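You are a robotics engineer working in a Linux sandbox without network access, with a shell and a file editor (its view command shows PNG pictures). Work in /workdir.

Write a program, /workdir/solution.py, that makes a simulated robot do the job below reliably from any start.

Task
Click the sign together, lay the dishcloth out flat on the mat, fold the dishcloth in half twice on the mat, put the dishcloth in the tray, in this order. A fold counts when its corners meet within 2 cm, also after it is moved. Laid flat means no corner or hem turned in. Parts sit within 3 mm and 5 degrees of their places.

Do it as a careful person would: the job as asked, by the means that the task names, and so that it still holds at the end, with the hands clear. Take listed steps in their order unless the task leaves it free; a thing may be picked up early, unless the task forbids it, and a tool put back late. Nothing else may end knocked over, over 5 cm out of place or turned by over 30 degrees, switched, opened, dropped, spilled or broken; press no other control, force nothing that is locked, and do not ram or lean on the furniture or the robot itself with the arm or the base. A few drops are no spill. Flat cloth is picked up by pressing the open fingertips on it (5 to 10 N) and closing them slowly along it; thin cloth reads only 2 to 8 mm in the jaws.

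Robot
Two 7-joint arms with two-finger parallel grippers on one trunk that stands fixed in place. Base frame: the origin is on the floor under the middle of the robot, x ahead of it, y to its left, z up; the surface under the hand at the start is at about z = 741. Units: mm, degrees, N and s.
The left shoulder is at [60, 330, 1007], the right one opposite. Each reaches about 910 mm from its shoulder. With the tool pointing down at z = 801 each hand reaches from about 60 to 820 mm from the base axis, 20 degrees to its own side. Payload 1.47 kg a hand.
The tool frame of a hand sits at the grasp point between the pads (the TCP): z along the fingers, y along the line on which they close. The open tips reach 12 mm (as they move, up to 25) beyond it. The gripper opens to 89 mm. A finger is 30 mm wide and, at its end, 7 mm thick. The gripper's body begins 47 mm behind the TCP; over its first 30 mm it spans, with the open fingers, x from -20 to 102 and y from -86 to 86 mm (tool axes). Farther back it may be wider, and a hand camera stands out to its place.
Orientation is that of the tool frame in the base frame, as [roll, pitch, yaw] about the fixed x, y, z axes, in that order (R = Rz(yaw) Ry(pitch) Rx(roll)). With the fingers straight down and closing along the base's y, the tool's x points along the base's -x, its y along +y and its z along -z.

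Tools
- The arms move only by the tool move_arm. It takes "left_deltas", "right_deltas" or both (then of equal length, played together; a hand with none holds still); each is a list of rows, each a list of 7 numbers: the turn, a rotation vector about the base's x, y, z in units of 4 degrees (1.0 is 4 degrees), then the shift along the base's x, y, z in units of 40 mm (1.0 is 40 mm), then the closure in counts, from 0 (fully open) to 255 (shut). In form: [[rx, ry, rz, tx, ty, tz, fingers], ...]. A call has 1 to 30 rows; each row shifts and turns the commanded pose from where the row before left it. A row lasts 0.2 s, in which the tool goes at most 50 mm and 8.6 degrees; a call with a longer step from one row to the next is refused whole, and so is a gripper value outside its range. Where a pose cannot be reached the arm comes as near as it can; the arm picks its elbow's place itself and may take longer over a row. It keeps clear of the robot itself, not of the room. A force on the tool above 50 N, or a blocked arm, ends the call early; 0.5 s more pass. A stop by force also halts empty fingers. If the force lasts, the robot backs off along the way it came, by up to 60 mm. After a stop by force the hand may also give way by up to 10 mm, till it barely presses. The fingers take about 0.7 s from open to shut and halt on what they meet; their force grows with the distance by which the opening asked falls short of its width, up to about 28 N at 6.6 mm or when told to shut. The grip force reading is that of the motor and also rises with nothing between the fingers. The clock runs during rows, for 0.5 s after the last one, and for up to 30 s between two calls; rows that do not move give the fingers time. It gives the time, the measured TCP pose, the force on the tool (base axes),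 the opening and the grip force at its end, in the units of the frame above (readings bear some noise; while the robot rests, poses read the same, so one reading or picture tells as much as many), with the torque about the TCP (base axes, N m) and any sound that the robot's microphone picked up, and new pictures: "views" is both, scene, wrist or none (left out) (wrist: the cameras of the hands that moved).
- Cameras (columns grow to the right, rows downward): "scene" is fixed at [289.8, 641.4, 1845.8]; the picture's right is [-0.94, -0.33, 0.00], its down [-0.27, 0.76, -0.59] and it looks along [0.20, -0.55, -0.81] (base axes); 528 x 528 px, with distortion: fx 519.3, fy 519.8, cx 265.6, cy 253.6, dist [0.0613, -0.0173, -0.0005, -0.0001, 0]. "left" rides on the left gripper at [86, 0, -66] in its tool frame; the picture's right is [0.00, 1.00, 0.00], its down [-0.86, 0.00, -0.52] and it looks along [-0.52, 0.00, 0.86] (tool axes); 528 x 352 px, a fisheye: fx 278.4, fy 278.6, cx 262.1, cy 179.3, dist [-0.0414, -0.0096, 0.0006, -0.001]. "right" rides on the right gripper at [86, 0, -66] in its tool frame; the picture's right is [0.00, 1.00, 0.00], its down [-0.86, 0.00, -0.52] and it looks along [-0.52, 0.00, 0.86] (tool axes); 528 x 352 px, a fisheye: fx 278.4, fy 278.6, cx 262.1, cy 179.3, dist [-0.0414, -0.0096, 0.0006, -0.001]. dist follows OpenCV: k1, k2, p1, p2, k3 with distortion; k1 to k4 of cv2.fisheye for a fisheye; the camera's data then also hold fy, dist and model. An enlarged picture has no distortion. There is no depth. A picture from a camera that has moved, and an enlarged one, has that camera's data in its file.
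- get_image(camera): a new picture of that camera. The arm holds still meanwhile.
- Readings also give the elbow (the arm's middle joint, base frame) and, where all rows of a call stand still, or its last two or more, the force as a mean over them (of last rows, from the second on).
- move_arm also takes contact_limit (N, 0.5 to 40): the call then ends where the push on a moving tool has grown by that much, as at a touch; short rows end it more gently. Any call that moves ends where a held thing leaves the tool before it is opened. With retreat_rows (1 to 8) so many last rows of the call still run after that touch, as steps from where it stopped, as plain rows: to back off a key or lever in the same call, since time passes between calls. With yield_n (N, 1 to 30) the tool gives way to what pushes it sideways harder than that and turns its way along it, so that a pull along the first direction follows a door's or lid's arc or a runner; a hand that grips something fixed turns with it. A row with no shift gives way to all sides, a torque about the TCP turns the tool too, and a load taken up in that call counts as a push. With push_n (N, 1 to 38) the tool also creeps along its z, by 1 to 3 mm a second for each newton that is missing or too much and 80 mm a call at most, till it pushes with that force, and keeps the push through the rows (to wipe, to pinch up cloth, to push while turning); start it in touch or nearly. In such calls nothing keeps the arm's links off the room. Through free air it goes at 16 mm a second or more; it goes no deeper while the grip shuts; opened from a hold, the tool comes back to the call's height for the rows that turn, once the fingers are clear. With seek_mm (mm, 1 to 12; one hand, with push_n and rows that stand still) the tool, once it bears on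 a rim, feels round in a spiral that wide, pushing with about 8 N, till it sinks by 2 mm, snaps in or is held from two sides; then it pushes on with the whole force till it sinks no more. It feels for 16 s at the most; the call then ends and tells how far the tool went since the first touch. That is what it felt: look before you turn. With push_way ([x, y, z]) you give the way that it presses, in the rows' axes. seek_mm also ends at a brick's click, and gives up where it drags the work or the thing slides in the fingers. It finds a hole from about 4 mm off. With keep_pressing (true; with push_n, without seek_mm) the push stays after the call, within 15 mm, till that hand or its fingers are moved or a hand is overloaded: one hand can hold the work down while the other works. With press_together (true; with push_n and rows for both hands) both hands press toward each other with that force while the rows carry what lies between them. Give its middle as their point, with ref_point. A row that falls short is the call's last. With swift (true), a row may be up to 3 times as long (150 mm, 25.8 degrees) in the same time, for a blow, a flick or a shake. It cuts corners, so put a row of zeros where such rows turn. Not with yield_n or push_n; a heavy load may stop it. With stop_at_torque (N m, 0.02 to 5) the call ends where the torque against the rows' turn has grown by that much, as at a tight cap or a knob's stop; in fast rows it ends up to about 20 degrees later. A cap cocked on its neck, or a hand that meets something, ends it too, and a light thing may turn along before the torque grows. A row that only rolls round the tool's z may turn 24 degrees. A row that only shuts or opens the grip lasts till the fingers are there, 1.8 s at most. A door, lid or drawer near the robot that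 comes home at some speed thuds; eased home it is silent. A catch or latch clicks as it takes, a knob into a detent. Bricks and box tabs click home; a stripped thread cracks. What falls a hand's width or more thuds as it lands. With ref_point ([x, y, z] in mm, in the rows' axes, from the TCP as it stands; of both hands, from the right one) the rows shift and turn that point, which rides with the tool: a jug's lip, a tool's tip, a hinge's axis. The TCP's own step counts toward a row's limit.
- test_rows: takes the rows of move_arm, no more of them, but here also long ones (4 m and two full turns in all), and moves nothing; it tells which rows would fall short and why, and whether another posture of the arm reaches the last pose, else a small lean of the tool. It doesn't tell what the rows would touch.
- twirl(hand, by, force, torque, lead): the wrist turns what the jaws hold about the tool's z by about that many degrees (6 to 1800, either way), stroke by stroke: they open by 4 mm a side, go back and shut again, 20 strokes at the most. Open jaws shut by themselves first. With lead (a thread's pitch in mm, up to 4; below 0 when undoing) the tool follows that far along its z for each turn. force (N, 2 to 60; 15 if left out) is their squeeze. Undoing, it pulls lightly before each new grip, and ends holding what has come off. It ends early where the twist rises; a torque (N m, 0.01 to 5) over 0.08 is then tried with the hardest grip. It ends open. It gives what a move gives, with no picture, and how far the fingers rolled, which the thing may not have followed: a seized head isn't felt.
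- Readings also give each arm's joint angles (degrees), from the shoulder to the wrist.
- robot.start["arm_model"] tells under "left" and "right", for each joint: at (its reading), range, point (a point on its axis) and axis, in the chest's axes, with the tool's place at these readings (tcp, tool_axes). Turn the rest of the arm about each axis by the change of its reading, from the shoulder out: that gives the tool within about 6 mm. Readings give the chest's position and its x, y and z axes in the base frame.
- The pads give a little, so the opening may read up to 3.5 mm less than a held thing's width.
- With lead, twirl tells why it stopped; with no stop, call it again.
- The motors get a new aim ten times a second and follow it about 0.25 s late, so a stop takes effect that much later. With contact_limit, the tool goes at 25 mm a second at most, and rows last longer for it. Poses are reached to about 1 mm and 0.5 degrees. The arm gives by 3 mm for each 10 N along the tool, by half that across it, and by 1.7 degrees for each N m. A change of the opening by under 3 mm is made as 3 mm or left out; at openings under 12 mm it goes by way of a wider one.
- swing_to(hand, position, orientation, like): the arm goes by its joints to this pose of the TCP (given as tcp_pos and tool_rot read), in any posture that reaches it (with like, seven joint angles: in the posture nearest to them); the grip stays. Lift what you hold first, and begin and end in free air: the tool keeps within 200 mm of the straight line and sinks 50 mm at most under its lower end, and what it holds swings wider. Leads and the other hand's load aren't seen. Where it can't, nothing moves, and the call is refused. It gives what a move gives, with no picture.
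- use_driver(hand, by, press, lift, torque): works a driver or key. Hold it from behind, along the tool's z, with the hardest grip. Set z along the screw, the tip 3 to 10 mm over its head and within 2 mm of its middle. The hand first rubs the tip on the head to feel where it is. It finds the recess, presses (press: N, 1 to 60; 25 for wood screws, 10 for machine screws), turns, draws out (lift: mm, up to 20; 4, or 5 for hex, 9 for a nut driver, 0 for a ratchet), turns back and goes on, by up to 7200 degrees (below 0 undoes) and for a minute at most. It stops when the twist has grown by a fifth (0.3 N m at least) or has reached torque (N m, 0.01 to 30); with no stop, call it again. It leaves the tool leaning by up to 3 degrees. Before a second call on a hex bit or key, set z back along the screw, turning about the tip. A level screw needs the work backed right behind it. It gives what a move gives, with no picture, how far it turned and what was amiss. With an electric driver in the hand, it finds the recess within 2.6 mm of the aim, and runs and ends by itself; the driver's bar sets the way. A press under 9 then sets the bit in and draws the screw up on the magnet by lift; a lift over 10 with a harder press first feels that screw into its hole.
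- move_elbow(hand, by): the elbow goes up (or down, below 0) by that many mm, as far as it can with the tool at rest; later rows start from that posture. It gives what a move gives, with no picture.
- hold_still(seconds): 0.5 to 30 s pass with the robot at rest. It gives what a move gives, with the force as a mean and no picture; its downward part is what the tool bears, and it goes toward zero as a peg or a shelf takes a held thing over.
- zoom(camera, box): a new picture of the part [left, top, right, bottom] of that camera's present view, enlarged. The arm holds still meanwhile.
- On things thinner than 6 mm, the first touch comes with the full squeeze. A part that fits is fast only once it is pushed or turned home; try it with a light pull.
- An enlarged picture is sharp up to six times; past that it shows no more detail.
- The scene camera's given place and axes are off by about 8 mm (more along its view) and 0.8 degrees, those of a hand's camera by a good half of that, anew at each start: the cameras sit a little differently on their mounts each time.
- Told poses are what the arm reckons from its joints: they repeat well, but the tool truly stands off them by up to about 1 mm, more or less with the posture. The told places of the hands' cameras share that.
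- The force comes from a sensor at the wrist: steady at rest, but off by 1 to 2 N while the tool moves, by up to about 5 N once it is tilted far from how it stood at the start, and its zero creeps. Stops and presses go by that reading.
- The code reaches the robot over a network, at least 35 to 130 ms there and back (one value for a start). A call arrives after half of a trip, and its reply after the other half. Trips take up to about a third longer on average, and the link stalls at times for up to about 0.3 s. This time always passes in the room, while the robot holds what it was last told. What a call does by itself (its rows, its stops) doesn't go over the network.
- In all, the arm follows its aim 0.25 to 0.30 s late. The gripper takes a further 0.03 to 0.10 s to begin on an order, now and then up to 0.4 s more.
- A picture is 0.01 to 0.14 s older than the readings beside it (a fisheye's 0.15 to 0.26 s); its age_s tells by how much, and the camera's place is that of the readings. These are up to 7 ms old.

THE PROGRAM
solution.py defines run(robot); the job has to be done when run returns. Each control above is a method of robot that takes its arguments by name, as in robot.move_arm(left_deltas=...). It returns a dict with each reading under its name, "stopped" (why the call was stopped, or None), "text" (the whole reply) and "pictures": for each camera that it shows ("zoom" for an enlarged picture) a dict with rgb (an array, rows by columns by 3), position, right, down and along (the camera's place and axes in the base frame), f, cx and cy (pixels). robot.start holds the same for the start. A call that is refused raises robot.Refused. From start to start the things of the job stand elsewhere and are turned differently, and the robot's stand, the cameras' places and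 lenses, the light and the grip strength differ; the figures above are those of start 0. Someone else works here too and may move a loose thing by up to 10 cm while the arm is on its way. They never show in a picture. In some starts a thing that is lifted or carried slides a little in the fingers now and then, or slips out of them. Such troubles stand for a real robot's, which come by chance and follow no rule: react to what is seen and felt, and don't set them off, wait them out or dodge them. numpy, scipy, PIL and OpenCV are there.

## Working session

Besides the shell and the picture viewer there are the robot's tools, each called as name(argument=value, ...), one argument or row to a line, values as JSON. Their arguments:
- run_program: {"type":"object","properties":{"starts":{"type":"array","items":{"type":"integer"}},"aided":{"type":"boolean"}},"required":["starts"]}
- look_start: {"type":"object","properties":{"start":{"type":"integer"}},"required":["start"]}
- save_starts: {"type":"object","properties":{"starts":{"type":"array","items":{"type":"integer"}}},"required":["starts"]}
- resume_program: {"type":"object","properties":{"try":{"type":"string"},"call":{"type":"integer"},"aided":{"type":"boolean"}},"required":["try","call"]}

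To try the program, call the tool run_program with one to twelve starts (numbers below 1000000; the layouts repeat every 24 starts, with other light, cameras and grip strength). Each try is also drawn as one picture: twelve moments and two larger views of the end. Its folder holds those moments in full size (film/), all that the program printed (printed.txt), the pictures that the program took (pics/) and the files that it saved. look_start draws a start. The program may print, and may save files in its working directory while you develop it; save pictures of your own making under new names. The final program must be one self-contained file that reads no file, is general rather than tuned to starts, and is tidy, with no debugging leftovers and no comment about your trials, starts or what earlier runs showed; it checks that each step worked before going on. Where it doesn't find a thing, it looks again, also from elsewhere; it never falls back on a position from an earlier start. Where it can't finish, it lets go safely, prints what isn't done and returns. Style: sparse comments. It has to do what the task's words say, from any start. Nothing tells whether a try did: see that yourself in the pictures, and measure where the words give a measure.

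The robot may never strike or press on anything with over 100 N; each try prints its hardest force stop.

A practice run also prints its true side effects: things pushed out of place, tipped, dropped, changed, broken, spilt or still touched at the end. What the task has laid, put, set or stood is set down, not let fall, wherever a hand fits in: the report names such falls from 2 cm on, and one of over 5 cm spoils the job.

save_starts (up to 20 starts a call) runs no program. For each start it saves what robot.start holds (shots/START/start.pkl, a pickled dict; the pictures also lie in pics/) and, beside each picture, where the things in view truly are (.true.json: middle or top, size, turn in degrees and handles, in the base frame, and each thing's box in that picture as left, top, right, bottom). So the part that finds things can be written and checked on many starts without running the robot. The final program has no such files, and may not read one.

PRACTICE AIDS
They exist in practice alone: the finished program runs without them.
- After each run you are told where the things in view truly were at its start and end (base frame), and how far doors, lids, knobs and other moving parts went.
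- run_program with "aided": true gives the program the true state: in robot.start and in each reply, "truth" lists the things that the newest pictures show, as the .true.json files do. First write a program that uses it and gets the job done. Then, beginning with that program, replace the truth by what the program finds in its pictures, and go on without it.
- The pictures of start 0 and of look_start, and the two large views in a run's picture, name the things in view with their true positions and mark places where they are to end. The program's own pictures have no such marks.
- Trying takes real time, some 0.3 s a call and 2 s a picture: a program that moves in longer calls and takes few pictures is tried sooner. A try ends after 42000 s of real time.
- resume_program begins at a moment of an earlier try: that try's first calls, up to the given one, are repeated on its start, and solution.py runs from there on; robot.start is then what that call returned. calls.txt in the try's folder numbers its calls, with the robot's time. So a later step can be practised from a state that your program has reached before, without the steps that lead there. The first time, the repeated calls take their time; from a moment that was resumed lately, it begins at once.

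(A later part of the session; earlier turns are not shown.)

```bash
cd /workdir; cat src/d_parts.py; cat src/c_fit.py; grep -h HUNTED runs/*/log.txt | awk '{print $0}' | tail -60; ls runs/*/hunt*.pkl | wc -l
```

```text
# ---------------------------------------------------------------- the parts of the sign

def tint(weights):
    """A likeness made of weighted sums of the logarithms of red, green and blue."""
    return lambda view: np.log(cv2.GaussianBlur(view.rgb, (0, 0), 0.7) + 4) @ np.float32(weights)


def gleam(view):
    """Steel differs from the ground in hue and is lighter than its own shadow; its highlights are cut off."""
    light = tint((0.4, 0.3, 0.3))(view)
    ground = np.log(cv2.medianBlur(np.uint8(view.rgb @ (0.4, 0.3, 0.3)), 151) + 4.0)
    return np.dstack([HUE(view), 0.95 * np.minimum(light - ground, 0.12)])


Grip = collections.namedtuple("Grip", "take hold width firm drawback back", defaults=[Z])
WARM, RED, YELLOW, DARK = map(tint, ((1, 0, -1), (1, -1, 0), (0, 1, -1), (1, 0, -1.7)))
SOOTY = tint(((1, 3.5), (0, -3.5), (-1.7, 0)))
HUE = tint(np.kron(((1.5, 0.75), (0, -1.5), (-1.5, 0.75)), (1, -1)))
ANY = tint(np.kron(((0.3, 1, 0.5), (0.3, 0, -1), (0.3, -1, 0.5)), (1, -1)))


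class Part:
    """Its own x runs along it and its z points up in the finished sign; the origin is in the middle of its underside."""

    solid, handles, spins = [], [], (0, 180)
    travel, resists, takes, slack, leeway = 11, 6, 37, 0, (2.2, 2.5, 3, 6)
    shade, levels, core, lies, raised, facing = "black", (0.4,), 1, [(np.eye(3), 0)], 0, 0
    lettering = ()

    def __init__(self, p, R):
        self.holder, self.host, self.local = None, None, (np.array(p, float), R)
        self.confirmed, self.touches_cloth, self.fallen, self.fumbled, self.missed = False, False, False, 0, 0

    @property
    def pose(self):
        carrier = self.holder or self.host
        return self.local if carrier is None else (carrier.p + carrier.R @ self.local[0], carrier.R @ self.local[1])

    def place(self, p, R, holder=None, host=None):
        self.holder, self.host = holder, host
        carrier = holder or host
        self.local = (p, R) if carrier is None else (carrier.R.T @ (p - carrier.p), carrier.R.T @ R)

    p = property(lambda self: self.pose[0])
    R = property(lambda self: self.pose[1])
    height = property(lambda self: max(piece[:, 2].max() for piece in self.solid))
    centre = property(lambda self: self.p + self.R[:, 2] * self.height / 2)
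    crown = height
    upright = property(lambda self: self.R[2, 2] > 0.8)
    name = property(lambda self: type(self).__name__.lower())

    def stands_on(self, other):
        return self is other or (self.host is not None and self.host.stands_on(other))

    def sits_in(self, p, R):
        """Whether a push from above is all that it needs to take on this upright pose."""
        return (np.abs([*((self.p - p) @ R), np.degrees(np.arccos(min(1, self.R[2, 2])))]) < self.leeway).all()

    def pieces(self):
        return placed(self.solid, *self.pose)

    def boxes(self):
        return boxed(self.solid, *self.pose)

    def balls(self):
        balls = np.vstack([balls_in(piece.min(0) - 1, piece.max(0) + 1, 6) for piece in self.solid])
        return np.c_[balls[:, :3] @ self.local[1].T + self.local[0], balls[:, 3]]

    def marrow(self):
        """Points well inside it, in its own frame and about its centre."""
        boxes = boxed(self.solid, -Z * self.height / 2, np.eye(3))
        return np.vstack([Box(box.centre, box.R, np.maximum(1.4 * box.half, 2 * box.half - 5)).lattice()[::5] for box in boxes])

    def look(self):
        """The pieces whose outline shows in a picture, and the likeness that shows it."""
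        return self.solid, DARK

    def guesses(self):
        """The poses that a rough sighting leaves open."""
        return [(self.p + shift * np.cross(Z, self.R[:, 0]), self.R) for shift in (0, 5, -5)]

    def read(self, view):
        """The outline of a toppled part leaves open where its top is; the lettering settles that."""
        side = unit(view.origin - self.centre) @ self.R[:, 1]
        if self.lettering and self.R[2, 2] < 0.95 and abs(side) > 0.4:
            band = block(range(-18, 19), (np.sign(side) * self.solid[0][:, 1].max(),), self.lettering)
            bands = np.array([band, band * (1, 1, -1) + Z * self.height])
            lettered, blank = sample(self.look()[1](view), view.project(bands @ self.R.T + self.p)).std(1)
            if lettered < blank:
                self.place(2 * self.centre - self.p, self.R @ turn(Y, 180))

    def rests(self, spot):
        """Poses in which it can be put aside."""
        return [(spot, turn(Z, yaw)) for yaw in range(0, 360, 30)]

    def shifts(self, spot):
        """Poses in which a toppled part lies with its top toward the robot, so that a hand can stand it up."""
        spins = [turn(Z, yaw - bearing(self.R[:, 2])) for yaw in range(135, 226, 15) if abs(self.R[2, 2]) < 0.5]
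        return [(at(spot, self.centre[2] + 1) + spin @ (self.p - self.centre), spin @ self.R) for spin in spins]

    def stances(self):
        """The orientations that it may take on as the fingers close, each with its drawback."""
        return [(self.R, 0.0)]

    def leans(self):
        return range(-60, 61, 10)

    def grips(self):
        p, R = self.pose
        floor = min(piece[:, 2].min() for piece in self.pieces())
        grips = []
        for (middle, size, firm), (stance, drawback), axis in itertools.product(self.handles, self.stances(), range(3)):
            width = size[axis]
            if abs(stance[2, axis]) > 0.75 or width > 80:
                continue
            for y, lean in itertools.product((stance[:, axis], -stance[:, axis]), self.leans()):
                z = turn(y, lean) @ unit(y * y[2] - Z)
                axes = np.stack([np.cross(y, z), y, z], 1)
                tips = p + stance @ middle + 10 * z
                lowest = tips[2] - 15 * abs(axes[2, 0]) - (width / 2 + 12) * abs(y[2])
                tcp = tips + Z * max(0, floor + 1.3 - lowest) - tip(width) * z
                reaching_under = self.name == "post" and not self.upright and abs(lean) > 40
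                awkward = drawback + (width > 40) + 2 * (not firm) + (lean / 45) ** 2 * (self.name != "post") + 12 * reaching_under
                grips.append(Grip((R.T @ (tcp - p), R.T @ axes), (stance.T @ (tcp - p), stance.T @ axes),
                                  width, firm and width < 40, awkward, -z if reaching_under else Z))
        return grips


class Foot(Part):
    solid = [block((-55, 55), (-27.5, 27.5), (0, 14)), *(barrel([(4.4, 14), (4.4, 25)], x) for x in (-32, 32))]
    face = np.vstack([block((d - 55, 55 - d), (d - 27.5, 27.5 - d), (z,)) for d, z in ((0.25, 11.3), (0.9, 13), (3, 14))])

    def look(self):
        return [self.face], WARM


class Post(Part):
    """Polished: only what faces up shows, for the rest mirrors the table."""

    solid = [barrel([(9, 0), (9, 60)]), barrel([(4.4, 60), (4.4, 68.5), (3, 71)])]
    handles = [((0, 0, 35), (18, 18, 71), True), ((0, 0, 14), (18, 18, 99), False), ((0, 0, 52), (18, 18, 99), False)]
    spins, shade, levels, core, lies = range(0, 360, 20), "steel", (0.8,), (0.85, 0.65, 1), [(turn(Y, 90), 0), (np.eye(3), 0.3)]
    slack, leeway = property(lambda self: 0 if self.upright else 0.6), (4, 4, 14, 6)

    def look(self):
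        if self.upright:
            return self.solid, ANY
        up = self.R[2]
        side = unit(np.cross(up, Z))
        arc = [s * side * across + up * height for across, height in ((7.4, 3), (6.4, 6.4), (3.4, 8.3)) for s in (1, -1)]
        return [np.array([q * scale + Z * z for q in arc for z in ends]) for scale, ends in ((1, (0, 60)), (0.55, (60, 70.5)))], gleam

    def guesses(self):
        ways = [self.R] if self.upright else [self.R, self.R @ turn(Y, 180)]
        return [(self.centre - R[:, 2] * back, R) for R in ways for back in ((35.5,) if self.upright else (18, 27, 36, 45))]

    def rests(self, spot):
        return [(spot + Z * 9 - heading(yaw) * 35, turn(Z, yaw) @ turn(Y, 90)) for yaw in range(0, 360, 30)]

    def stances(self):
        if self.upright:
            return [(self.R @ turn(Z, spin), 0.0) for spin in range(0, 90, 15)]
        lying = turn(Z, bearing(self.R[:, 2])) @ turn(Y, np.degrees(np.arccos(self.R[2, 2])))
        return [(lying @ turn(Z, spin), (spin / 9) ** 2) for spin in (-14, -7, 0, 7, 14)]

    def leans(self):
        return (-70, -55, 55, 70) if self.upright else (-58, -45, -35, -20, 0, 20, 35, 45, 58)


class Frame(Part):
    solid = [block((-46.7, 46.7), (-9.8, 9.8), (0, 17)), *(block((38 * s, 47 * s), (-4.4, 4.4), (17, 55.5)) for s in (1, -1))]
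    handles = [((0, 0, 8.5), (94, 20, 17), True), *(((x, 0, 42), (9, 99, 99), False) for x in (42.5, -42.5))]
    crown, levels, lies = 17, (0.28, 0.6), [(np.eye(3), 0), (turn(X, 90), 0.15)]

    def look(self):
        return self.solid, DARK if self.holder or self.host or self.R[2, 2] > 0.9 else SOOTY


class Card(Part):
    solid, travel, resists, takes = [block((-42, 42), (-0.8, 0.8), (0, 60))], 39, 22, 10
    handles, lettering = [((0, 0, 49), (84, 2, 99), True)], range(5, 14)
    shade, levels, lies, raised, facing = "yellow", (0.3, 0.6, 0.9), [(np.eye(3), 0), (turn(X, 90), 0.15)], 8, 0.5
    flat = property(lambda self: abs(self.R[2, 1]) > 0.99)
    in_block = property(lambda self: self.R[2, 2] > 0.98 and not (self.holder or self.host))

    def look(self):
        return [block((-42, 42), (-0.7, 0.7), (13 * self.in_block, 60))], YELLOW

    def rests(self, spot):
        return []

    def stances(self):
        if not self.in_block:
            return [(self.R, 0.0)]
        return [(turn(Z, bearing(self.R[:, 0])) @ turn(X, lean), (lean / 4) ** 2) for lean in (-6, -3, 0, 3, 6)]


class Clip(Part):
    solid, travel, resists, leeway = [block((-34.8, 34.8), (-5.9, 5.9), (0, 29.7))], 10, 9.5, (2.5, 4, 8, 10)
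    handles, lettering = [((0, 0, 18), (70, 12, 99), True), ((0, 0, 15), (99, 99, 30), False)], range(21, 26)
    shade, levels, lies = "red", (0.5, 0.9), [(np.eye(3), 0), (turn(X, 90), 0.15)]

    def look(self):
        return self.solid, RED


def neighbours(rig, part):
    return [box for other in rig.parts if other is not part for box in other.boxes()] + rig.fixtures.get("block", []) + rig.fixtures["tray"]


def screens(rig, part):
    """What may stand between a camera and this part."""
    return neighbours(rig, part) + [box for hand in rig.hands for box in boxed(fingers(hand.width) + PALM, hand.p, hand.R)]


def measure(rig, part, views, shift, twist, reaches=(8, 5, 3, 2, 1, 0.6), axes=np.eye(3)):
    """Fits the part and all on it to the pictures; it may shift and twist by about so much along the given axes."""
    (p, R), pivot, sights = part.pose, part.centre, []
    for member in (other for other in rig.parts if other.stands_on(part)):
        pieces, likeness = member.look()
        local = [(piece - pivot) @ axes for piece in placed(pieces, *member.pose)]
        sights += [(view, likeness(view), screens(rig, member), local) for view in views]
    p1, R1, support = fit(sights, pivot, axes, np.maximum([*shift, *twist], 0.01), reaches, part.slack)
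    if support > 0.35:
        part.place(p1 + R1 @ axes.T @ (p - pivot), R1 @ axes.T @ R, part.holder, part.host)
    return support


def calibrate(hand, foot):
    """Finds how the camera really sits on the hand, from views of the foot's top."""
    eye, p, R = hand.eye, at(foot.p, TABLE), foot.R
    hand.other.park()
    spots = eye.vantages(p, hand.outward(p) + np.arange(-90, 91, 30), (15, 35, 55), (215, 260))
    chosen = sorted(spots, key=lambda spot: spot[3])[:1]
    for _ in range(min(6, len(spots) - 1)):
        chosen.append(max(spots, key=lambda spot: min(norm(turn_between(spot[1], other[1])) for other in chosen) - spot[3]))
    seen = []
    for spot in sorted(chosen, key=lambda spot: spot[2][6]):
        hand.go(*spot[:3])
        view = eye.zoom(p, 165)
        p1, R1, support = fit([(view, WARM(view), screens(hand.rig, foot), [foot.face])], p, R,
                              (8, 8, 8, 2, 2, 3), (16, 12, 8, 5, 3, 2, 1, 0.6, 0.4), spacing=2)
        if support > 0.6:
            seen.append((view, view.project(foot.face @ R1.T + p1)))
    if len(seen) < 4:
        raise Failed("the foot is not where it was seen")

    def misses(v):
        face = foot.face @ (turn(Z, v[9]) @ R).T + p + v[6:9]
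        return np.ravel([(view.mounted(v[:6]).project(face) - corners) * norm(p - view.origin) / view.focal[0]
                         for view, corners in seen])

    v = least_squares(lambda v: np.r_[misses(v) / 0.4, v[:3] / 4, v[3:6] / 0.4, v[8] / 0.5], np.zeros(10), loss="soft_l1").x
    if misses(v).std() > 0.8:
        raise Failed("the views of the foot do not agree")
    eye.mount, eye.landmark = v[:6], p + v[6:9]
    foot.place(at(eye.landmark, TABLE), turn(Z, v[9]) @ R)


# ---------------------------------------------------------------- outlines

def block(x, y, z):
    return np.array(list(itertools.product(x, y, z)), float)


def barrel(rings, x=0.0):
    """A convex body of revolution about z, from (radius, height) pairs."""
    return np.array([(x + r * cos(a), r * sin(a), z) for r, z in rings for a in range(0, 360, 15)])


def fingers(width):
    w, t = width / 2, tip(width)
    pieces = (block((-15, 15), (w, w + 7), (t - 40, t)), block((-10, 10), (w + 7, w + 14), (t - 40, t - 13)),
              block((-18, 18), (w - 1, w + 21), (t - 52, t - 33)), block((-19, 19), (max(w - 8, 2), w + 34), (t - 66, t - 50)),
              block((-20, 20), (max(w - 22, 0), w + 52), (t - 90, t - 62)))
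    return [piece * (1, side, 1) for piece in pieces for side in (1, -1)]


PALM = [block((-52, 38), (-52, 52), (-260, -46)), block((30, 110), (-20, 20), (-125, -60))]


def placed(pieces, p, R):
    return [piece @ R.T + p for piece in pieces]


def stencil(view, pieces, margin=0.0):
    """The pixels that convex pieces cover, grown by a margin in pixels."""
    mask = np.zeros(view.rgb.shape[:2], np.uint8)
    for piece in pieces:
        ahead = piece[(piece - view.origin) @ view.axes[2] > 5]
        if len(ahead):
            hull = cv2.convexHull(np.clip(view.project(ahead) * 8, -30000, 30000).round().astype(np.int32))
            cv2.fillConvexPoly(mask, hull, 1, shift=3)
    return cv2.distanceTransform(1 - mask, cv2.DIST_L2, 3) <= margin


def own_hand(view, margin):
    return stencil(view, placed(fingers(view.width), view.p, view.R), margin)


def sample(image, pixels):
    pixels = np.asarray(pixels, np.float32)
    flat = pixels.reshape(len(pixels), -1, 2)
    values = cv2.remap(image.astype(np.float32), flat, None, cv2.INTER_LINEAR, borderMode=cv2.BORDER_REPLICATE)
    return values.reshape(pixels.shape[:-1] + image.shape[2:])


def outline(view, pieces, screens, spacing):
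    """Points on the outline of convex pieces that no screening box hides, and the outward normals in the picture."""
    flat = [view.project(piece).astype(np.float32) for piece in pieces]
    orders = [cv2.convexHull(corners, returnPoints=False)[:, 0] for corners in flat]
    points, normals = [], []
    for i, (piece, order) in enumerate(zip(pieces, orders)):
        for a, b in zip(order, np.roll(order, -1)):
            n = int(norm(piece[b] - piece[a]) / spacing + 0.6)
            along = flat[i][b] - flat[i][a]
            if n == 0 or norm(along) < 1.5:
                continue
            normal = unit([along[1], -along[0]])
            line = piece[a] + (piece[b] - piece[a]) * (ramp(n) - 0.5 / n)[:, None]
            for point, outside in zip(line, (view.project(line) + 2 * normal).tolist()):
                if all(j == i or cv2.pointPolygonTest(flat[j][orders[j]], outside, False) < 0 for j in range(len(pieces))):
                    points.append(point)
                    normals.append(normal)
    points, normals = np.reshape(points, (-1, 3)), np.reshape(normals, (-1, 2))
    pixels = view.project(points)
    shown = ((pixels > 3) & (pixels < view.size - 4)).all(1)
    for box in screens:
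        shown &= ~box.hides(view.origin, points, 1.5)
    return points[shown], normals[shown]


def edges(likeness, pixels, normals, reach):
    """Offset and height of the steepest fall in likeness along each normal; with several kinds of likeness any counts."""
    t = np.arange(-int(reach) - 4, int(reach) + 5)
    across = normals[:, None, None, ::-1] * (1, -1) * np.array([-2, 0, 2])[:, None]
    profile = sample(likeness, pixels[:, None, None] + normals[:, None, None] * t[:, None, None] + across).mean(2)
    fall = (profile[:, :-6] + 2 * profile[:, 1:-5] + 2 * profile[:, 2:-4]
            - 2 * profile[:, 4:-2] - 2 * profile[:, 5:-1] - profile[:, 6:]) / 5
    fall, t = fall if likeness.ndim == 2 else norm(np.maximum(fall, 0)), t[3:-3]
    best = 1 + (fall * (1 - 0.3 * (t / t[-1]) ** 2))[:, 1:-1].argmax(1)
    a, b, c = (fall[np.arange(len(best)), best + k] for k in (-1, 0, 1))
    return t[best] + np.clip((a - c) / (2 * np.minimum(a - 2 * b + c, -1e-6)), -1, 1), b


def fit(sights, p, R, freedom, reaches=(6, 4, 2, 1, 0.7), slack=0.0, contrast=0.12, spacing=1.5):
    """Moves a model till its outline lies on the edges in the pictures.

    A sight is (view, likeness, screens, pieces); freedom is how far the model may be expected to shift and turn
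    along its own axes, slack how far true edges may lie off it. Returns the pose and the share of the outline that an edge confirms.
    """
    freedom, state, support = np.array(freedom, float), np.zeros(6), 0.0

    def pose(v):
        return p + R @ (v[:3] * freedom[:3]), R @ Rotation.from_rotvec(v[3:] * freedom[3:], degrees=True).as_matrix()

    for reach in reaches:
        p1, R1 = pose(state)
        found, heights = [], []
        for view, likeness, screens, pieces in sights:
            points, normals = outline(view, placed(pieces, p1, R1), screens, spacing)
            if len(points):
                scale = view.focal[0] / norm(points - view.origin)
                offsets, height = edges(likeness, view.project(points), normals, max(2, (reach + slack) * scale.mean()))
                found.append((view, (points - p1) @ R1, view.project(points) + normals * offsets[:, None], normals / scale[:, None]))
                heights.append(height)
        if sum(map(len, heights)) < 12:
            return p1, R1, 0.0
        heights = np.concatenate(heights)
        weights = np.clip(heights / contrast - 0.5, 0, 1)

        def misses(v):
            p2, R2 = pose(v)
            return np.concatenate([((view.project(local @ R2.T + p2) - target) * normal).sum(1) for view, local, target, normal in found])

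        for _ in range(4):
            miss = misses(state)
            J = np.stack([(misses(state + 1e-3 * d) - miss) / 1e-3 for d in np.eye(6)], 1)
            weight = weights / (1 + (miss / (0.3 * reach + 2 * slack)) ** 2) ** 2 / (0.6 * reach) ** 2
            state = state - np.linalg.solve(J.T @ (J * weight[:, None]) + np.eye(6), J.T @ (weight * miss) + state)
        if reach >= 1:
            support = np.mean((np.abs(misses(state)) < reach + slack) & (heights > contrast))
    return *pose(state), support
#196 HUNTED post 0.78 [628,76,790] [[100,-6,5],[5,100,7],[-5,-7,100]]
#865 HUNTED post 0.58 [442,-40,744] [[89,-3,46],[46,9,-88],[-1,100,9]]
#996 HUNTED post 0.84 [360,54,746] [[-90,-2,-44],[-44,-2,90],[-3,100,1]]
#166 HUNTED post 0.81 [703,119,789] [[100,5,0],[-5,100,0],[0,0,100]]
#656 HUNTED card 0.72 [714,98,860] [[-1,100,-3],[-100,0,8],[8,3,100]]
#316 HUNTED frame 0.59 [664,-50,842] [[0,100,0],[-100,0,2],[2,0,100]]
#379 HUNTED card 0.9 [665,-50,878] [[-1,-86,-51],[100,0,-2],[1,-51,86]]
#386 HUNTED frame 0.59 [642,-40,775] [[-12,-99,0],[99,-12,-2],[2,-1,100]]
#602 HUNTED card 0.88 [664,-53,877] [[-1,-83,55],[100,-3,-3],[5,55,83]]
#292 HUNTED frame 0.61 [664,48,842] [[0,-100,-2],[100,0,0],[0,-2,100]]
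#353 HUNTED frame 0.69 [664,48,842] [[0,-100,-1],[100,0,0],[0,-1,100]]
#415 HUNTED frame 0.65 [664,49,842] [[0,-100,-1],[100,0,-1],[1,-1,100]]
#477 HUNTED frame 0.65 [664,48,842] [[0,100,2],[-100,0,0],[0,-2,100]]
#539 HUNTED frame 0.69 [663,48,842] [[0,-100,0],[100,0,-2],[2,0,100]]
#599 HUNTED frame 0.69 [664,48,842] [[0,100,1],[-100,0,1],[1,-1,100]]
#662 HUNTED frame 0.64 [664,49,842] [[0,-100,-1],[100,0,-1],[1,-1,100]]
#724 HUNTED frame 0.65 [664,49,841] [[0,100,1],[-100,0,0],[0,-1,100]]
#784 HUNTED frame 0.68 [664,48,842] [[0,100,1],[-100,0,1],[1,-1,100]]
#847 HUNTED frame 0.67 [664,48,841] [[0,100,0],[-100,0,0],[0,0,100]]
#908 HUNTED frame 0.66 [664,48,842] [[0,100,1],[-100,0,0],[0,-1,100]]
#969 HUNTED frame 0.67 [664,49,842] [[0,-100,-1],[100,0,-1],[1,-1,100]]
#1032 HUNTED frame 0.63 [664,48,842] [[0,-100,-1],[100,0,-1],[1,-1,100]]
#1096 HUNTED frame 0.68 [664,48,841] [[0,100,-1],[-100,0,-1],[-1,1,100]]
#1157 HUNTED frame 0.65 [664,48,842] [[0,100,1],[-100,0,1],[1,-1,100]]
#1221 HUNTED frame 0.63 [664,48,842] [[0,-100,-1],[100,0,0],[0,-1,100]]
#1283 HUNTED frame 0.67 [664,49,842] [[0,-100,-1],[100,0,0],[0,-1,100]]
#251 HUNTED frame 0.69 [663,143,852] [[-1,100,0],[-100,-1,0],[0,0,100]]
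#475 HUNTED clip 0.59 [750,148,757] [[7,100,-1],[97,-6,24],[24,-3,-97]]
#255 HUNTED frame 0.69 [615,50,842] [[0,100,1],[-100,0,0],[0,-1,100]]
#319 HUNTED card 0.94 [609,49,860] [[2,-100,-1],[-100,-2,5],[-5,1,-100]]
#607 HUNTED card 0.81 [701,47,782] [[-2,100,0],[99,2,-11],[-11,-1,-99]]
#671 HUNTED card 0.9 [701,47,783] [[2,-100,0],[-99,-2,11],[-11,0,-99]]
#663 HUNTED card 0.93 [663,151,877] [[4,-85,-53],[100,1,5],[-4,-53,85]]
#435 HUNTED frame 0.68 [765,50,840] [[0,100,0],[-100,0,1],[1,0,100]]
#573 HUNTED clip 0.95 [766,49,899] [[-1,100,-3],[-99,-1,10],[10,3,99]]
#324 HUNTED frame 0.71 [716,156,852] [[-2,100,2],[-100,-2,0],[0,-2,100]]
#144 HUNTED post 0.87 [664,131,790] [[87,49,-1],[-49,87,-2],[0,2,100]]
#245 HUNTED frame 0.75 [726,108,760] [[1,-100,0],[43,0,-90],[90,1,43]]
#524 HUNTED card 0.57 [705,102,751] [[-1,100,1],[-37,1,-93],[-93,-2,37]]
#649 HUNTED card 0.75 [710,102,748] [[-3,100,4],[-25,3,-97],[-97,-3,25]]
#546 HUNTED clip 0.76 [752,-6,780] [[20,-40,-89],[98,5,20],[-3,-91,40]]
#266 HUNTED post 0.79 [602,10,789] [[100,-1,1],[1,100,-2],[-1,2,100]]
#464 HUNTED frame 0.82 [539,-88,767] [[-87,49,0],[-49,-87,0],[0,0,100]]
#251 HUNTED post 0.58 [680,-33,761] [[-10,-8,-99],[-96,27,7],[26,96,-10]]
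226
```

```bash
cd /workdir; grep -n -B12 -A12 HUNTED runs/180_start249/log.txt | head -120; ls runs/180_start249/; grep -n "def clearance" -A22 src/a_core.py; ls tmp/*hunt* tmp/ex* 2>/dev/null
```

```text
77-#251   meas m221 post sup 0.16 [654.7 -37.8 778.9] d [0. 0. 0.] [0. 0. 0.]
78-#251   meas m225 post sup 0.22 [656.7 -46.2 776.3] d [0. 0. 0.] [0. 0. 0.]
79-#251   meas m229 post sup 0.23 [658.7 -54.5 773.6] d [0. 0. 0.] [0. 0. 0.]
80-#251   meas m233 post sup 0.18 [660.8 -62.9 771. ] d [0. 0. 0.] [0. 0. 0.]
81-#251   meas m237 post sup 0.19 [667.4 -70.4 763.7] d [0. 0. 0.] [0. 0. 0.]
82-#251   meas m241 post sup 0.17 [670.  -61.8 763. ] d [0. 0. 0.] [0. 0. 0.]
83-#251   meas m245 post sup 0.20 [672.6 -53.2 762.3] d [0. 0. 0.] [0. 0. 0.]
84-#251   meas m249 post sup 0.43 [680.8 -47.6 759.5] d [ 5.7 -3.1 -2.1] [ 2.7  1.  -3.9]
85-#251   meas m253 post sup 0.60 [679.6 -33.5 761.1] d [2.2 3.5 0.2] [-1.3  0.6  1.3]
86-#251   meas m257 post sup 0.47 [679.9 -45.4 761.7] d [5.1 0.1 0.1] [-0.3  0.4 -1. ]
87-#251   meas m261 post sup 0.19 [672.3 -54.1 762.4] d [0. 0. 0.] [0. 0. 0.]
88-#251   meas m265 post sup 0.16 [669.7 -62.7 763.1] d [0. 0. 0.] [0. 0. 0.]
89:#251 HUNTED post 0.58 [680,-33,761] [[-10,-8,-99],[-96,27,7],[26,96,-10]]
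90-#255 near cloth foot 200.0 False
91-#255  rec m272 foot True [0.89 0.18 0.89] [665. -50. 753.]
92-#255 DRAG post right 7.772451950032005 [680,-33,761] [22,-123,0] [[26,96,0],[96,-26,0],[0,0,-100]]
93-#260 STOP stopped in row 8 (right hand): the force on the tool passed its limit at 50 N (the readings are from after the stop); the commanded pose is now the me ('l', [330.6, 599.6, 1010.0], [179.8, 0.0, 44.9], [0.5, 0.1, 0.1], [-0.03, 0.06, -0.01], [-45.0, -18.0, 0.0, 128.0, 0.0, 70.0, -0.0]) ('r', [680.2, -108.4, 778.9], [-179.8, -0.5, 75.0], [0.5, -0.3, 0.1], [0.06, 0.07, 0.02], [18.0, 50.0, 3.0, 75.0, -2.0, 55.0, -54.0])
94-#260 FAILED stopped in row 8 (right hand): the force on the tool passed its limit at 50 N (the readings are from after the stop); the commanded pose is now the measured one < together slide fetch mount build_sign
95-#267 near cloth post 200.0 False
96-#267  rec m297 post True [0.25 0.3  0.36 0.48 0.34 0.34 0.31 0.24 0.58 0.56 0.55 0.55 0.46 0.45 0.44 0.43 0.78 0.61 0.58 0.58 0.45 0.44 0.43 0.56 0.  ] [615.  79. 749.]
97-#272  rec m299 post False [0.61 0.62] [615.  79. 749.]
98-#275  rec m299 post False [] [615.  79. 749.]
99-#278  rec m299 post False [] [615.  79. 749.]
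100-#303  rec m316 post False [0.23 0.41 0.41 0.4  0.46 0.46 0.3  0.22 0.35 0.35 0.46 0.31 0.41 0.41 0.4  0.36 0.5 ] [288.  52. 749.]
101-#307  rec m333 post False [0.22 0.3  0.41 0.4  0.5  0.5  0.28 0.24 0.4  0.39 0.5  0.3  0.41 0.41 0.4  0.36 0.46] [288.  52. 749.]
calls.txt
film
film.png
hunt251.pkl
huntstate251.pkl
log.txt
m000.jpg
m001.jpg
m002.jpg
m003.jpg
m004.jpg
m005.jpg
m006.jpg
m007.jpg
m008.jpg
m009.jpg
m010.jpg
m011.jpg
m012.jpg
m013.jpg
m014.jpg
m015.jpg
m016.jpg
m017.jpg
m018.jpg
m019.jpg
m020.jpg
m021.jpg
m022.jpg
m023.jpg
m024.jpg
m025.jpg
m026.jpg
m027.jpg
m028.jpg
m029.jpg
m030.jpg
m031.jpg
m032.jpg
m033.jpg
m034.jpg
m035.jpg
m036.jpg
m037.jpg
m038.jpg
m039.jpg
m040.jpg
m041.jpg
m042.jpg
m043.jpg
m044.jpg
m045.jpg
m046.jpg
m047.jpg
m048.jpg
m049.jpg
m050.jpg
m051.jpg
m052.jpg
m053.jpg
m054.jpg
m055.jpg
m056.jpg
m057.jpg
m058.jpg
m059.jpg
m060.jpg
m061.jpg
m062.jpg
m063.jpg
m064.jpg
m065.jpg
m066.jpg
m067.jpg
m068.jpg
m069.jpg
m070.jpg
m071.jpg
m072.jpg
m073.jpg
m074.jpg
m075.jpg
m076.jpg
m077.jpg
m078.jpg
m079.jpg
m080.jpg
m081.jpg
m082.jpg
m083.jpg
m084.jpg
m085.jpg
m086.jpg
m087.jpg
m088.jpg
m089.jpg
m090.jpg
m091.jpg
m092.jpg
m093.jpg
m094.jpg
m095.jpg
m096.jpg
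m097.jpg
m098.jpg
m099.jpg
m100.jpg
m101.jpg
m102.jpg
m103.jpg
m104.jpg
m105.jpg
m106.jpg
m107.jpg
m108.jpg
m109.jpg
m110.jpg
m111.jpg
m112.jpg
m113.jpg
m114.jpg
m115.jpg
m116.jpg
m117.jpg
m118.jpg
m119.jpg
m120.jpg
m121.jpg
m122.jpg
m123.jpg
m124.jpg
m125.jpg
m126.jpg
m127.jpg
m128.jpg
m129.jpg
m130.jpg
m131.jpg
m132.jpg
m133.jpg
m134.jpg
m135.jpg
m136.jpg
m137.jpg
m138.jpg
m139.jpg
m140.jpg
m141.jpg
m142.jpg
m143.jpg
m144.jpg
m145.jpg
m146.jpg
m147.jpg
m148.jpg
m149.jpg
m150.jpg
m151.jpg
m152.jpg
m153.jpg
m154.jpg
m155.jpg
m156.jpg
m157.jpg
m158.jpg
m159.jpg
m160.jpg
m161.jpg
m162.jpg
m163.jpg
m164.jpg
m165.jpg
m166.jpg
m167.jpg
m168.jpg
m169.jpg
m170.jpg
m171.jpg
m172.jpg
m173.jpg
m174.jpg
m175.jpg
m176.jpg
m177.jpg
m178.jpg
m179.jpg
m180.jpg
m181.jpg
m182.jpg
m183.jpg
m184.jpg
m185.jpg
m186.jpg
m187.jpg
m188.jpg
m189.jpg
m190.jpg
m191.jpg
m192.jpg
m193.jpg
m194.jpg
m195.jpg
m196.jpg
m197.jpg
m198.jpg
m199.jpg
m200.jpg
m201.jpg
m202.jpg
m203.jpg
m204.jpg
m205.jpg
m206.jpg
m207.jpg
m208.jpg
m209.jpg
m210.jpg
m211.jpg
m212.jpg
m213.jpg
m214.jpg
m215.jpg
m216.jpg
m217.jpg
m218.jpg
m219.jpg
m220.jpg
m221.jpg
m222.jpg
m223.jpg
m224.jpg
m225.jpg
m226.jpg
m227.jpg
m228.jpg
m229.jpg
m230.jpg
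m231.jpg
m232.jpg
m233.jpg
m234.jpg
m235.jpg
m236.jpg
m237.jpg
m238.jpg
m239.jpg
m240.jpg
m241.jpg
m242.jpg
m243.jpg
m244.jpg
m245.jpg
m246.jpg
m247.jpg
m248.jpg
m249.jpg
m250.jpg
m251.jpg
m252.jpg
m253.jpg
m254.jpg
m255.jpg
m256.jpg
m257.jpg
m258.jpg
m259.jpg
m260.jpg
m261.jpg
m262.jpg
m263.jpg
m264.jpg
m265.jpg
m266.jpg
m267.jpg
m268.jpg
m269.jpg
m270.jpg
m271.jpg
m272.jpg
m273.jpg
m274.jpg
m275.jpg
m276.jpg
m277.jpg
m278.jpg
m279.jpg
m280.jpg
m281.jpg
m282.jpg
m283.jpg
m284.jpg
m285.jpg
m286.jpg
m287.jpg
m288.jpg
m289.jpg
m290.jpg
m291.jpg
m292.jpg
m293.jpg
m294.jpg
m295.jpg
m296.jpg
m297.jpg
m298.jpg
m299.jpg
m300.jpg
m301.jpg
m302.jpg
m303.jpg
m304.jpg
m305.jpg
m306.jpg
m307.jpg
m308.jpg
m309.jpg
m310.jpg
m311.jpg
m312.jpg
m313.jpg
m314.jpg
m315.jpg
m316.jpg
m317.jpg
m318.jpg
m319.jpg
m320.jpg
m321.jpg
m322.jpg
m323.jpg
m324.jpg
m325.jpg
m326.jpg
m327.jpg
m328.jpg
m329.jpg
m330.jpg
m331.jpg
m332.jpg
m333.jpg
m334.jpg
m335.jpg
m336.jpg
m337.jpg
m338.jpg
m339.jpg
m340.jpg
m341.jpg
m342.jpg
m343.jpg
m344.jpg
m345.jpg
m346.jpg
m347.jpg
m348.jpg
m349.jpg
m350.jpg
m351.jpg
m352.jpg
m353.jpg
m354.jpg
m355.jpg
m356.jpg
m357.jpg
m358.jpg
m359.jpg
m360.jpg
m361.jpg
m362.jpg
m363.jpg
m364.jpg
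m365.jpg
m366.jpg
m367.jpg
m368.jpg
m369.jpg
m370.jpg
m371.jpg
m372.jpg
m373.jpg
m374.jpg
m375.jpg
m376.jpg
m377.jpg
m378.jpg
m379.jpg
m380.jpg
m381.jpg
m382.jpg
m383.jpg
m384.jpg
m385.jpg
m386.jpg
m387.jpg
m388.jpg
m389.jpg
m390.jpg
m391.jpg
m392.jpg
m393.jpg
m394.jpg
m395.jpg
m396.jpg
m397.jpg
m398.jpg
m399.jpg
m400.jpg
m401.jpg
m402.jpg
m403.jpg
m404.jpg
m405.jpg
m406.jpg
m407.jpg
m408.jpg
m409.jpg
m410.jpg
m411.jpg
m412.jpg
m413.jpg
m414.jpg
m415.jpg
m416.jpg
m417.jpg
m418.jpg
m419.jpg
m420.jpg
m421.jpg
m422.jpg
m423.jpg
m424.jpg
m425.jpg
m426.jpg
m427.jpg
m428.jpg
m429.jpg
m430.jpg
m431.jpg
m432.jpg
m433.jpg
m434.jpg
m435.jpg
m436.jpg
m437.jpg
m438.jpg
m439.jpg
m440.jpg
m441.jpg
m442.jpg
m443.jpg
m444.jpg
m445.jpg
m446.jpg
m447.jpg
m448.jpg
m449.jpg
m450.jpg
m451.jpg
m452.jpg
m453.jpg
m454.jpg
m455.jpg
m456.jpg
m457.jpg
m458.jpg
m459.jpg
m460.jpg
m461.jpg
m462.jpg
m463.jpg
m464.jpg
m465.jpg
m466.jpg
m467.jpg
m468.jpg
m469.jpg
m470.jpg
m471.jpg
m472.jpg
m473.jpg
m474.jpg
m475.jpg
m476.jpg
m477.jpg
m478.jpg
m479.jpg
m480.jpg
m481.jpg
m482.jpg
m483.jpg
m484.jpg
m485.jpg
m486.jpg
m487.jpg
m488.jpg
m489.jpg
m490.jpg
m491.jpg
m492.jpg
m493.jpg
m494.jpg
m495.jpg
m496.jpg
m497.jpg
m498.jpg
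m499.jpg
m500.jpg
m501.jpg
m502.jpg
m503.jpg
m504.jpg
m505.jpg
m506.jpg
m507.jpg
m508.jpg
m509.jpg
m510.jpg
m511.jpg
m512.jpg
m513.jpg
m514.jpg
m515.jpg
m516.jpg
m517.jpg
m518.jpg
m519.jpg
m520.jpg
m521.jpg
m522.jpg
m523.jpg
pics
printed.txt
solution.py
state.pkl
265:    def clearance(self, balls, ignore=(), floor=True):
266-        """Least gap between each set of spheres and the room."""
267-        gap = balls[..., 2] - TABLE if floor else np.full(balls.shape[:-1], 999.0)
268-        loose = [part.boxes() for part in self.parts if part not in ignore and not part.holder]
269-        for box in itertools.chain([self.trunk], *self.fixtures.values(), *loose):
270-            gap = np.minimum(gap, box.distance(balls[..., :3]))
271-        return (gap - balls[..., 3]).min(-1)
272-
273-
274-class Hand:
275-    def __init__(self, rig, side):
276-        self.rig, self.side = rig, side
277-        self.sign = 1 if side == "left" else -1
278-        self.chain = Chain(rig.robot.start, side)
279-        self.aim_p, self.aim_R = self.p, self.R
280-        self.opening = 0.0 if self.read("finger_force") > 10 else float(self.width)
281-        self.held, self.squeezed = None, 0.0
282-        self.eye = Eye(self)
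283-
284-    def read(self, name):
285-        return np.array(self.rig.reading[f"{self.side}_{name}"], float)
286-
287-    p = property(lambda self: self.read("tcp_pos"))
tmp/t_hunt0.py
tmp/t_hunt1.py
```

```bash
cd /workdir; cat tmp/t_hunt1.py; cat src/dbg.py | head -80; ls runs/*/hunt[0-9]*.pkl | tr '\n' ' '; sed -n 55,76p runs/180_start249/log.txt
```

```text
exec(open('/workdir/tmp/t_odd.py').read().split("if __name__")[0])
ims=[]
for n,ks in ((76,(227,232)),(78,(359,365)),(79,(367,373)),(80,(364,370))):
    for v in pics(n,ks):
        c=shades(v); im=255*(v.rgb/255)**.7*.75
        im[matches(c,'steel')]=(255,0,255) if n==76 else im[matches(c,'steel')]
        if n!=76: im[matches(c,'grey')]=(0,200,255); im[matches(c,'black')]=(0,255,0)
        ims.append(im)
save('a.png',ims,3)

# ======== development only
import pickle, time
np.set_printoptions(precision=2, suppress=True, linewidth=200)
LOG = []; CAP=1300; VERBOSE=False
_call = Rig.call
def _logged(self, control, **a):
    if len(LOG)>CAP: raise Hopeless("call cap")
    r = _call(self, control, **a); LOG.append(r)
    if r.get('stopped') and 'contact_limit' not in a and 'left the tool' not in r['stopped']:
        dbg2('STOP', r['stopped'][:150], *[(s[0], r[s+'_tcp_pos'], r[s+'_tool_rot'], r[s+'_ft_force'], r[s+'_wrist_torque'], np.round(r[s+'_joint angles']).tolist()) for s in ('left','right')])
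    return r
Rig.call = _logged
def show(h, tag=''):
    r = h.rig.reading; s = h.side
    extra = ' / '.join(l for l in r['text'].split('\n') if l and not l.startswith(('left_', 'right_', 'chest', 'time', 'left joints', 'right joints')))
    print(tag, '#%d' % len(LOG), 't', r['time'], s[0], r[s + '_tcp_pos'], r[s + '_tool_rot'], 'F', r[s + '_ft_force'], 'T', r[s + '_wrist_torque'], 'w', r[s + '_gripper_width'], 'q', np.round(r[s + '_joint angles']).astype(int).tolist(), extra)
def truth(rig, name, say=True):
    for r in LOG[::-1] + [rig.robot.start]:
        t = [t for t in r.get('truth') or [] if t['name'] == name]
        if t:
            if say: print('  T', name, [(k.get('centre', k.get('top')), k.get('yaw'), k.get('tilt'), k.get('foot_top_z')) for k in t])
            return t
def dzoom(h, P, size):
    p, R = h.p, h.R
    Q = np.array([[0, 1, 0], [-.8567, 0, -.5158], [-.5158, 0, .8567]]) @ (R.T @ (P - p) - [86, 0, -66])
    r = np.hypot(Q[0], Q[1]) + 1e-9; th = np.arctan2(r, Q[2]); d = th * (1 - .0414 * th ** 2)
    u = 278 * d * Q[:2] / r + [264, 176]; hw = min(174, size / 2 / norm(Q) * 278); u = np.clip(u, hw, [528 - hw, 352 - hw])
    return h.rig.call('zoom', camera=h.side, box=[int(u[0] - hw), int(u[1] - hw), int(u[0] + hw), int(u[1] + hw)])['pictures']['zoom']
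def dlook(P, yaw, elev, dist):
    R = tool(yaw, 90 - elev + 31)
    return np.array(P) - R @ [-.5158, 0, .8567] * dist - R @ [86, 0, -66], R
def nextcfg():
    import fcntl; lock=open('/workdir/dev/lock','w'); fcntl.flock(lock,fcntl.LOCK_EX)
    L = open('/workdir/dev/cfgs.txt').read().strip().split('\n'); open('/workdir/dev/cfgs.txt', 'w').write('\n'.join(L[1:]) + '\n'); print('CFG', L[0]); return eval('dict(%s)' % L[0])
def true_part(t):
    cls={'sign foot':Foot,'sign post':Post,'card frame':Frame,'offer card':Card,'header clip':Clip}[t['name']]
    R=turn(Z,t['yaw'])
    if cls is Post and t['tilt']>45: R=R@turn(Y,90)
    if cls is Card: R=R@turn(X,-t['tilt'])
    q=cls(np.zeros(3),R); q.place(np.array(t['centre'],float)-R[:,2]*q.height/2,R)
    if cls in (Foot,Frame) and q.p[2]<745: q.place(at(q.p,TABLE),R)
    return q
def true_scene(rig,T):
    M=np.array(T['mat'][0]['top']); F=at(M+[225,100,0],740)
    rig.parts=[Foot(F,turn(Z,-90))]+[true_part(t) for n in ('sign post','card frame','offer card','header clip') for t in T[n]]
    c=T['offer card'][0]; rig.fixtures['block']=[Box(at(np.array(c['centre'])-heading(c['yaw']+90)*1.5,TABLE+10),turn(Z,c['yaw']),(76,28,20))]
    t=T['show tray'][0]; rig.tray=Box(at(t['top'],772),turn(Z,t['yaw']+90),(412,280,64)); rig.fixtures['tray']=walls(rig.tray)
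    t=T['leaflet'][0] if 'leaflet' in T else dict(centre=F+[185,30,0],yaw=-90)
    c=np.array(t['centre'],float); R=turn(Z,t['yaw'])
    rig.fixtures['leaflet']=[Box(at(c,873)+R@[0,s*46,0],R@turn(X,s*19),(420,10,282)) for s in (1,-1)]
    return M
_measure=measure; SHOTS=[]; KEEP=False; KEEP_HUNT=True; MUTE=None
def measure(rig,part,views,*a,**k):
    p0,R0=part.centre,part.R; before=part.pose; s=_measure(rig,part,views,*a,**k)
    if KEEP: pickle.dump(dict(name=part.name,before=before,after=part.pose,held=bool(part.holder),a=a,k=k,screens=[(b.centre,b.R,b.half*2) for b in screens(rig,part)],views=[({**v.picture,'rgb':cv2.imencode('.png',v.picture['rgb'])[1]},v.p,v.R,v.width,v.mount) for v in views]),open('m%03d.pkl'%len(SHOTS),'wb'))
    if MUTE is not None: MUTE.append(s)
    else: (dbg if s<.62 or norm(part.centre-p0)>3.5 else dbg2)('  meas m%d'%len(SHOTS),part.name,'sup %.2f'%s,part.centre.round(1),'d',(part.centre-p0).round(1),turn_between(R0,part.R).round(1))
    for v in views:
        im=(255*(v.rgb/255)**.7).astype(np.uint8); pts=np.vstack([outline(v,placed(m.look()[0],*m.pose),screens(rig,m),2)[0] for m in rig.parts if m.stands_on(part)])
        for u in v.project(pts): cv2.circle(im,tuple((u*8).round().astype(int).tolist()),11,(0,255,0),-1,shift=3)
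        cv2.putText(im,'%d %s %.2f'%(len(LOG),part.name,s),(5,30),0,1,(255,0,255),2); cv2.imwrite('m%03d.jpg'%len(SHOTS),im[...,::-1]); SHOTS.append(0)
    return s
def all_truth(rig):
    T={}
    for r in [rig.robot.start]+LOG:
        for t in r.get('truth') or []: T.setdefault(t['name'],{})[tuple(np.round(np.array(t.get('centre',t.get('top')))/30)) if 'post' in t['name'] else 0]=t
    return {k:list(v.values()) for k,v in T.items()}

def dbg2(*a): print('#%d'%len(LOG),*a,file=open('log.txt','a'))
def dbg(*a): dbg2(*a); QUIET or print('#%d'%len(LOG),*a)
QUIET=True
def _failed(self,*a):
    import traceback; dbg2('FAILED',*a,'<',' '.join(f.name for f in traceback.extract_stack()[-2:-7:-1])); Exception.__init__(self,*a)
Failed.__init__=_failed
_rec=recognise
def recognise(rig,part,eye):
    global MUTE
    MUTE=[]; ok=_rec(rig,part,eye); (dbg2 if ok else dbg)(' rec m%d'%len(SHOTS),part.name,ok,np.round(MUTE,2),part.centre.round()); MUTE=None
    return ok
runs/145_start73/hunt258.pkl runs/145_start73/hunt290.pkl runs/145_start73/hunt311.pkl runs/145_start73/hunt355.pkl runs/145_start73/hunt477.pkl runs/145_start73/hunt505.pkl runs/145_start73/hunt574.pkl runs/145_start73/hunt662.pkl runs/145_start73/hunt694.pkl runs/145_start73/hunt746.pkl runs/145_start73/hunt836.pkl runs/145_start73/hunt860.pkl runs/145_start73/hunt879.pkl runs/145_start79/hunt196.pkl runs/145_start79/hunt774.pkl runs/145_start79/hunt818.pkl runs/145_start79/hunt861.pkl runs/145_start79/hunt887.pkl runs/145_start79/hunt913.pkl runs/145_start80/hunt1303.pkl runs/145_start80/hunt1327.pkl runs/145_start80/hunt1446.pkl runs/145_start80/hunt1471.pkl runs/145_start80/hunt1588.pkl runs/145_start80/hunt1677.pkl runs/145_start80/hunt1765.pkl runs/145_start80/hunt1879.pkl runs/145_start80/hunt1905.pkl runs/145_start80/hunt1998.pkl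 runs/145_start80/hunt330.pkl runs/145_start80/hunt353.pkl runs/145_start80/hunt693.pkl runs/145_start80/hunt718.pkl runs/145_start80/hunt840.pkl runs/145_start80/hunt865.pkl runs/145_start80/hunt996.pkl runs/145_start90/hunt340.pkl runs/145_start90/hunt364.pkl runs/145_start90/hunt388.pkl runs/145_start94/hunt442.pkl runs/146_start73/hunt166.pkl runs/146_start73/hunt401.pkl runs/146_start73/hunt526.pkl runs/146_start73/hunt656.pkl runs/146_start75/hunt194.pkl runs/146_start75/hunt316.pkl runs/146_start75/hunt379.pkl runs/146_start75/hunt510.pkl runs/146_start76/hunt315.pkl runs/146_start76/hunt386.pkl runs/146_start76/hunt602.pkl runs/146_start76/hunt681.pkl runs/146_start76/hunt782.pkl runs/146_start77/hunt1032.pkl runs/146_start77/hunt1096.pkl runs/146_start77/hunt1157.pkl runs/146_start77/hunt1221.pkl runs/146_start77/hunt1283.pkl runs/146_start77/hunt238.pkl runs/146_start77/hunt292.pkl runs/146_start77/hunt353.pkl runs/146_start77/hunt415.pkl runs/146_start77/hunt477.pkl runs/146_start77/hunt539.pkl runs/146_start77/hunt599.pkl runs/146_start77/hunt662.pkl runs/146_start77/hunt724.pkl runs/146_start77/hunt784.pkl runs/146_start77/hunt847.pkl runs/146_start77/hunt908.pkl runs/146_start77/hunt969.pkl runs/146_start78/hunt251.pkl runs/146_start78/hunt475.pkl runs/146_start79/hunt255.pkl runs/146_start79/hunt319.pkl runs/146_start80/hunt394.pkl runs/146_start80/hunt548.pkl runs/146_start82/hunt269.pkl runs/146_start82/hunt555.pkl runs/146_start82/hunt607.pkl runs/146_start82/hunt671.pkl runs/146_start82/hunt845.pkl runs/146_start83/hunt156.pkl runs/146_start83/hunt289.pkl runs/146_start83/hunt476.pkl runs/146_start83/hunt533.pkl runs/146_start83/hunt557.pkl runs/146_start83/hunt663.pkl runs/146_start86/hunt171.pkl runs/146_start86/hunt435.pkl runs/146_start86/hunt573.pkl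 runs/146_start90/hunt158.pkl runs/146_start90/hunt324.pkl runs/146_start90/hunt500.pkl runs/146_start94/hunt144.pkl runs/146_start94/hunt245.pkl runs/146_start94/hunt413.pkl runs/146_start94/hunt524.pkl runs/146_start94/hunt649.pkl runs/147_start156/hunt258.pkl runs/147_start156/hunt284.pkl runs/147_start156/hunt389.pkl runs/147_start156/hunt410.pkl runs/147_start156/hunt493.pkl runs/157_start146/hunt546.pkl runs/157_start170/hunt185.pkl runs/157_start170/hunt317.pkl runs/157_start170/hunt371.pkl runs/157_start170/hunt444.pkl runs/160_start181/hunt266.pkl runs/160_start182/hunt440.pkl runs/160_start182/hunt464.pkl runs/180_start249/hunt251.pkl #216   meas m156 post sup 0.90 [ 439.2 -189.9  749.5] d [-1.3 -1.7 -0.5] [ 0.   0.  -0.1]
#224 FAILED the right arm was stopped: stopped (right hand): the held thing left the tool; the commanded pose is now the measured one < swing go click_in mount build_sign
#224 FAILED the post slipped out of the fingers < lose still_held mount build_sign do_sign
#251   meas m157 foot sup 0.87 [664.7 -50.4 752.8] d [-0.6 -0.1  0.5] [ 0. -0.  0.]
#251   hull post 0.28 [655,-53,765] [[-22,-4,-97],[92,31,-22],[31,-95,-3]]
#251   hull post 0.26 [659,-54,774] [[-35,21,-91],[91,31,-28],[22,-93,-29]]
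#251   hull post 0.24 [672,-54,762] [[9,6,99],[-95,29,7],[-28,-96,8]]
#251   meas m161 post sup 0.19 [665.5 -82.3 789.3] d [0. 0. 0.] [0. 0. 0.]
#251   meas m165 post sup 0.15 [665.5 -82.3 794.8] d [0. 0. 0.] [0. 0. 0.]
#251   meas m169 post sup 0.19 [665.5 -82.3 800.3] d [0. 0. 0.] [0. 0. 0.]
#251   meas m173 post sup 0.11 [660.4 -69.9 764.8] d [0. 0. 0.] [0. 0. 0.]
#251   meas m177 post sup 0.09 [657.6 -61.3 765.1] d [0. 0. 0.] [0. 0. 0.]
#251   meas m181 post sup 0.13 [654.8 -52.8 765.4] d [0. 0. 0.] [0. 0. 0.]
#251   meas m185 post sup 0.17 [652.  -44.2 765.7] d [0. 0. 0.] [0. 0. 0.]
#251   meas m189 post sup 0.25 [649.5 -36.7 766. ] d [0. 0. 0.] [0. 0. 0.]
#251   meas m193 post sup 0.11 [652.3 -45.2 765.7] d [0. 0. 0.] [0. 0. 0.]
#251   meas m197 post sup 0.11 [655.1 -53.7 765.3] d [0. 0. 0.] [0. 0. 0.]
#251   meas m201 post sup 0.10 [657.9 -62.3 765. ] d [0. 0. 0.] [0. 0. 0.]
#251   meas m205 post sup 0.18 [662.6 -70.3 768.6] d [0. 0. 0.] [0. 0. 0.]
#251   meas m209 post sup 0.18 [660.5 -62.  771.3] d [0. 0. 0.] [0. 0. 0.]
#251   meas m213 post sup 0.21 [658.5 -53.6 773.9] d [0. 0. 0.] [0. 0. 0.]
#251   meas m217 post sup 0.14 [656.5 -45.3 776.6] d [0. 0. 0.] [0. 0. 0.]
```

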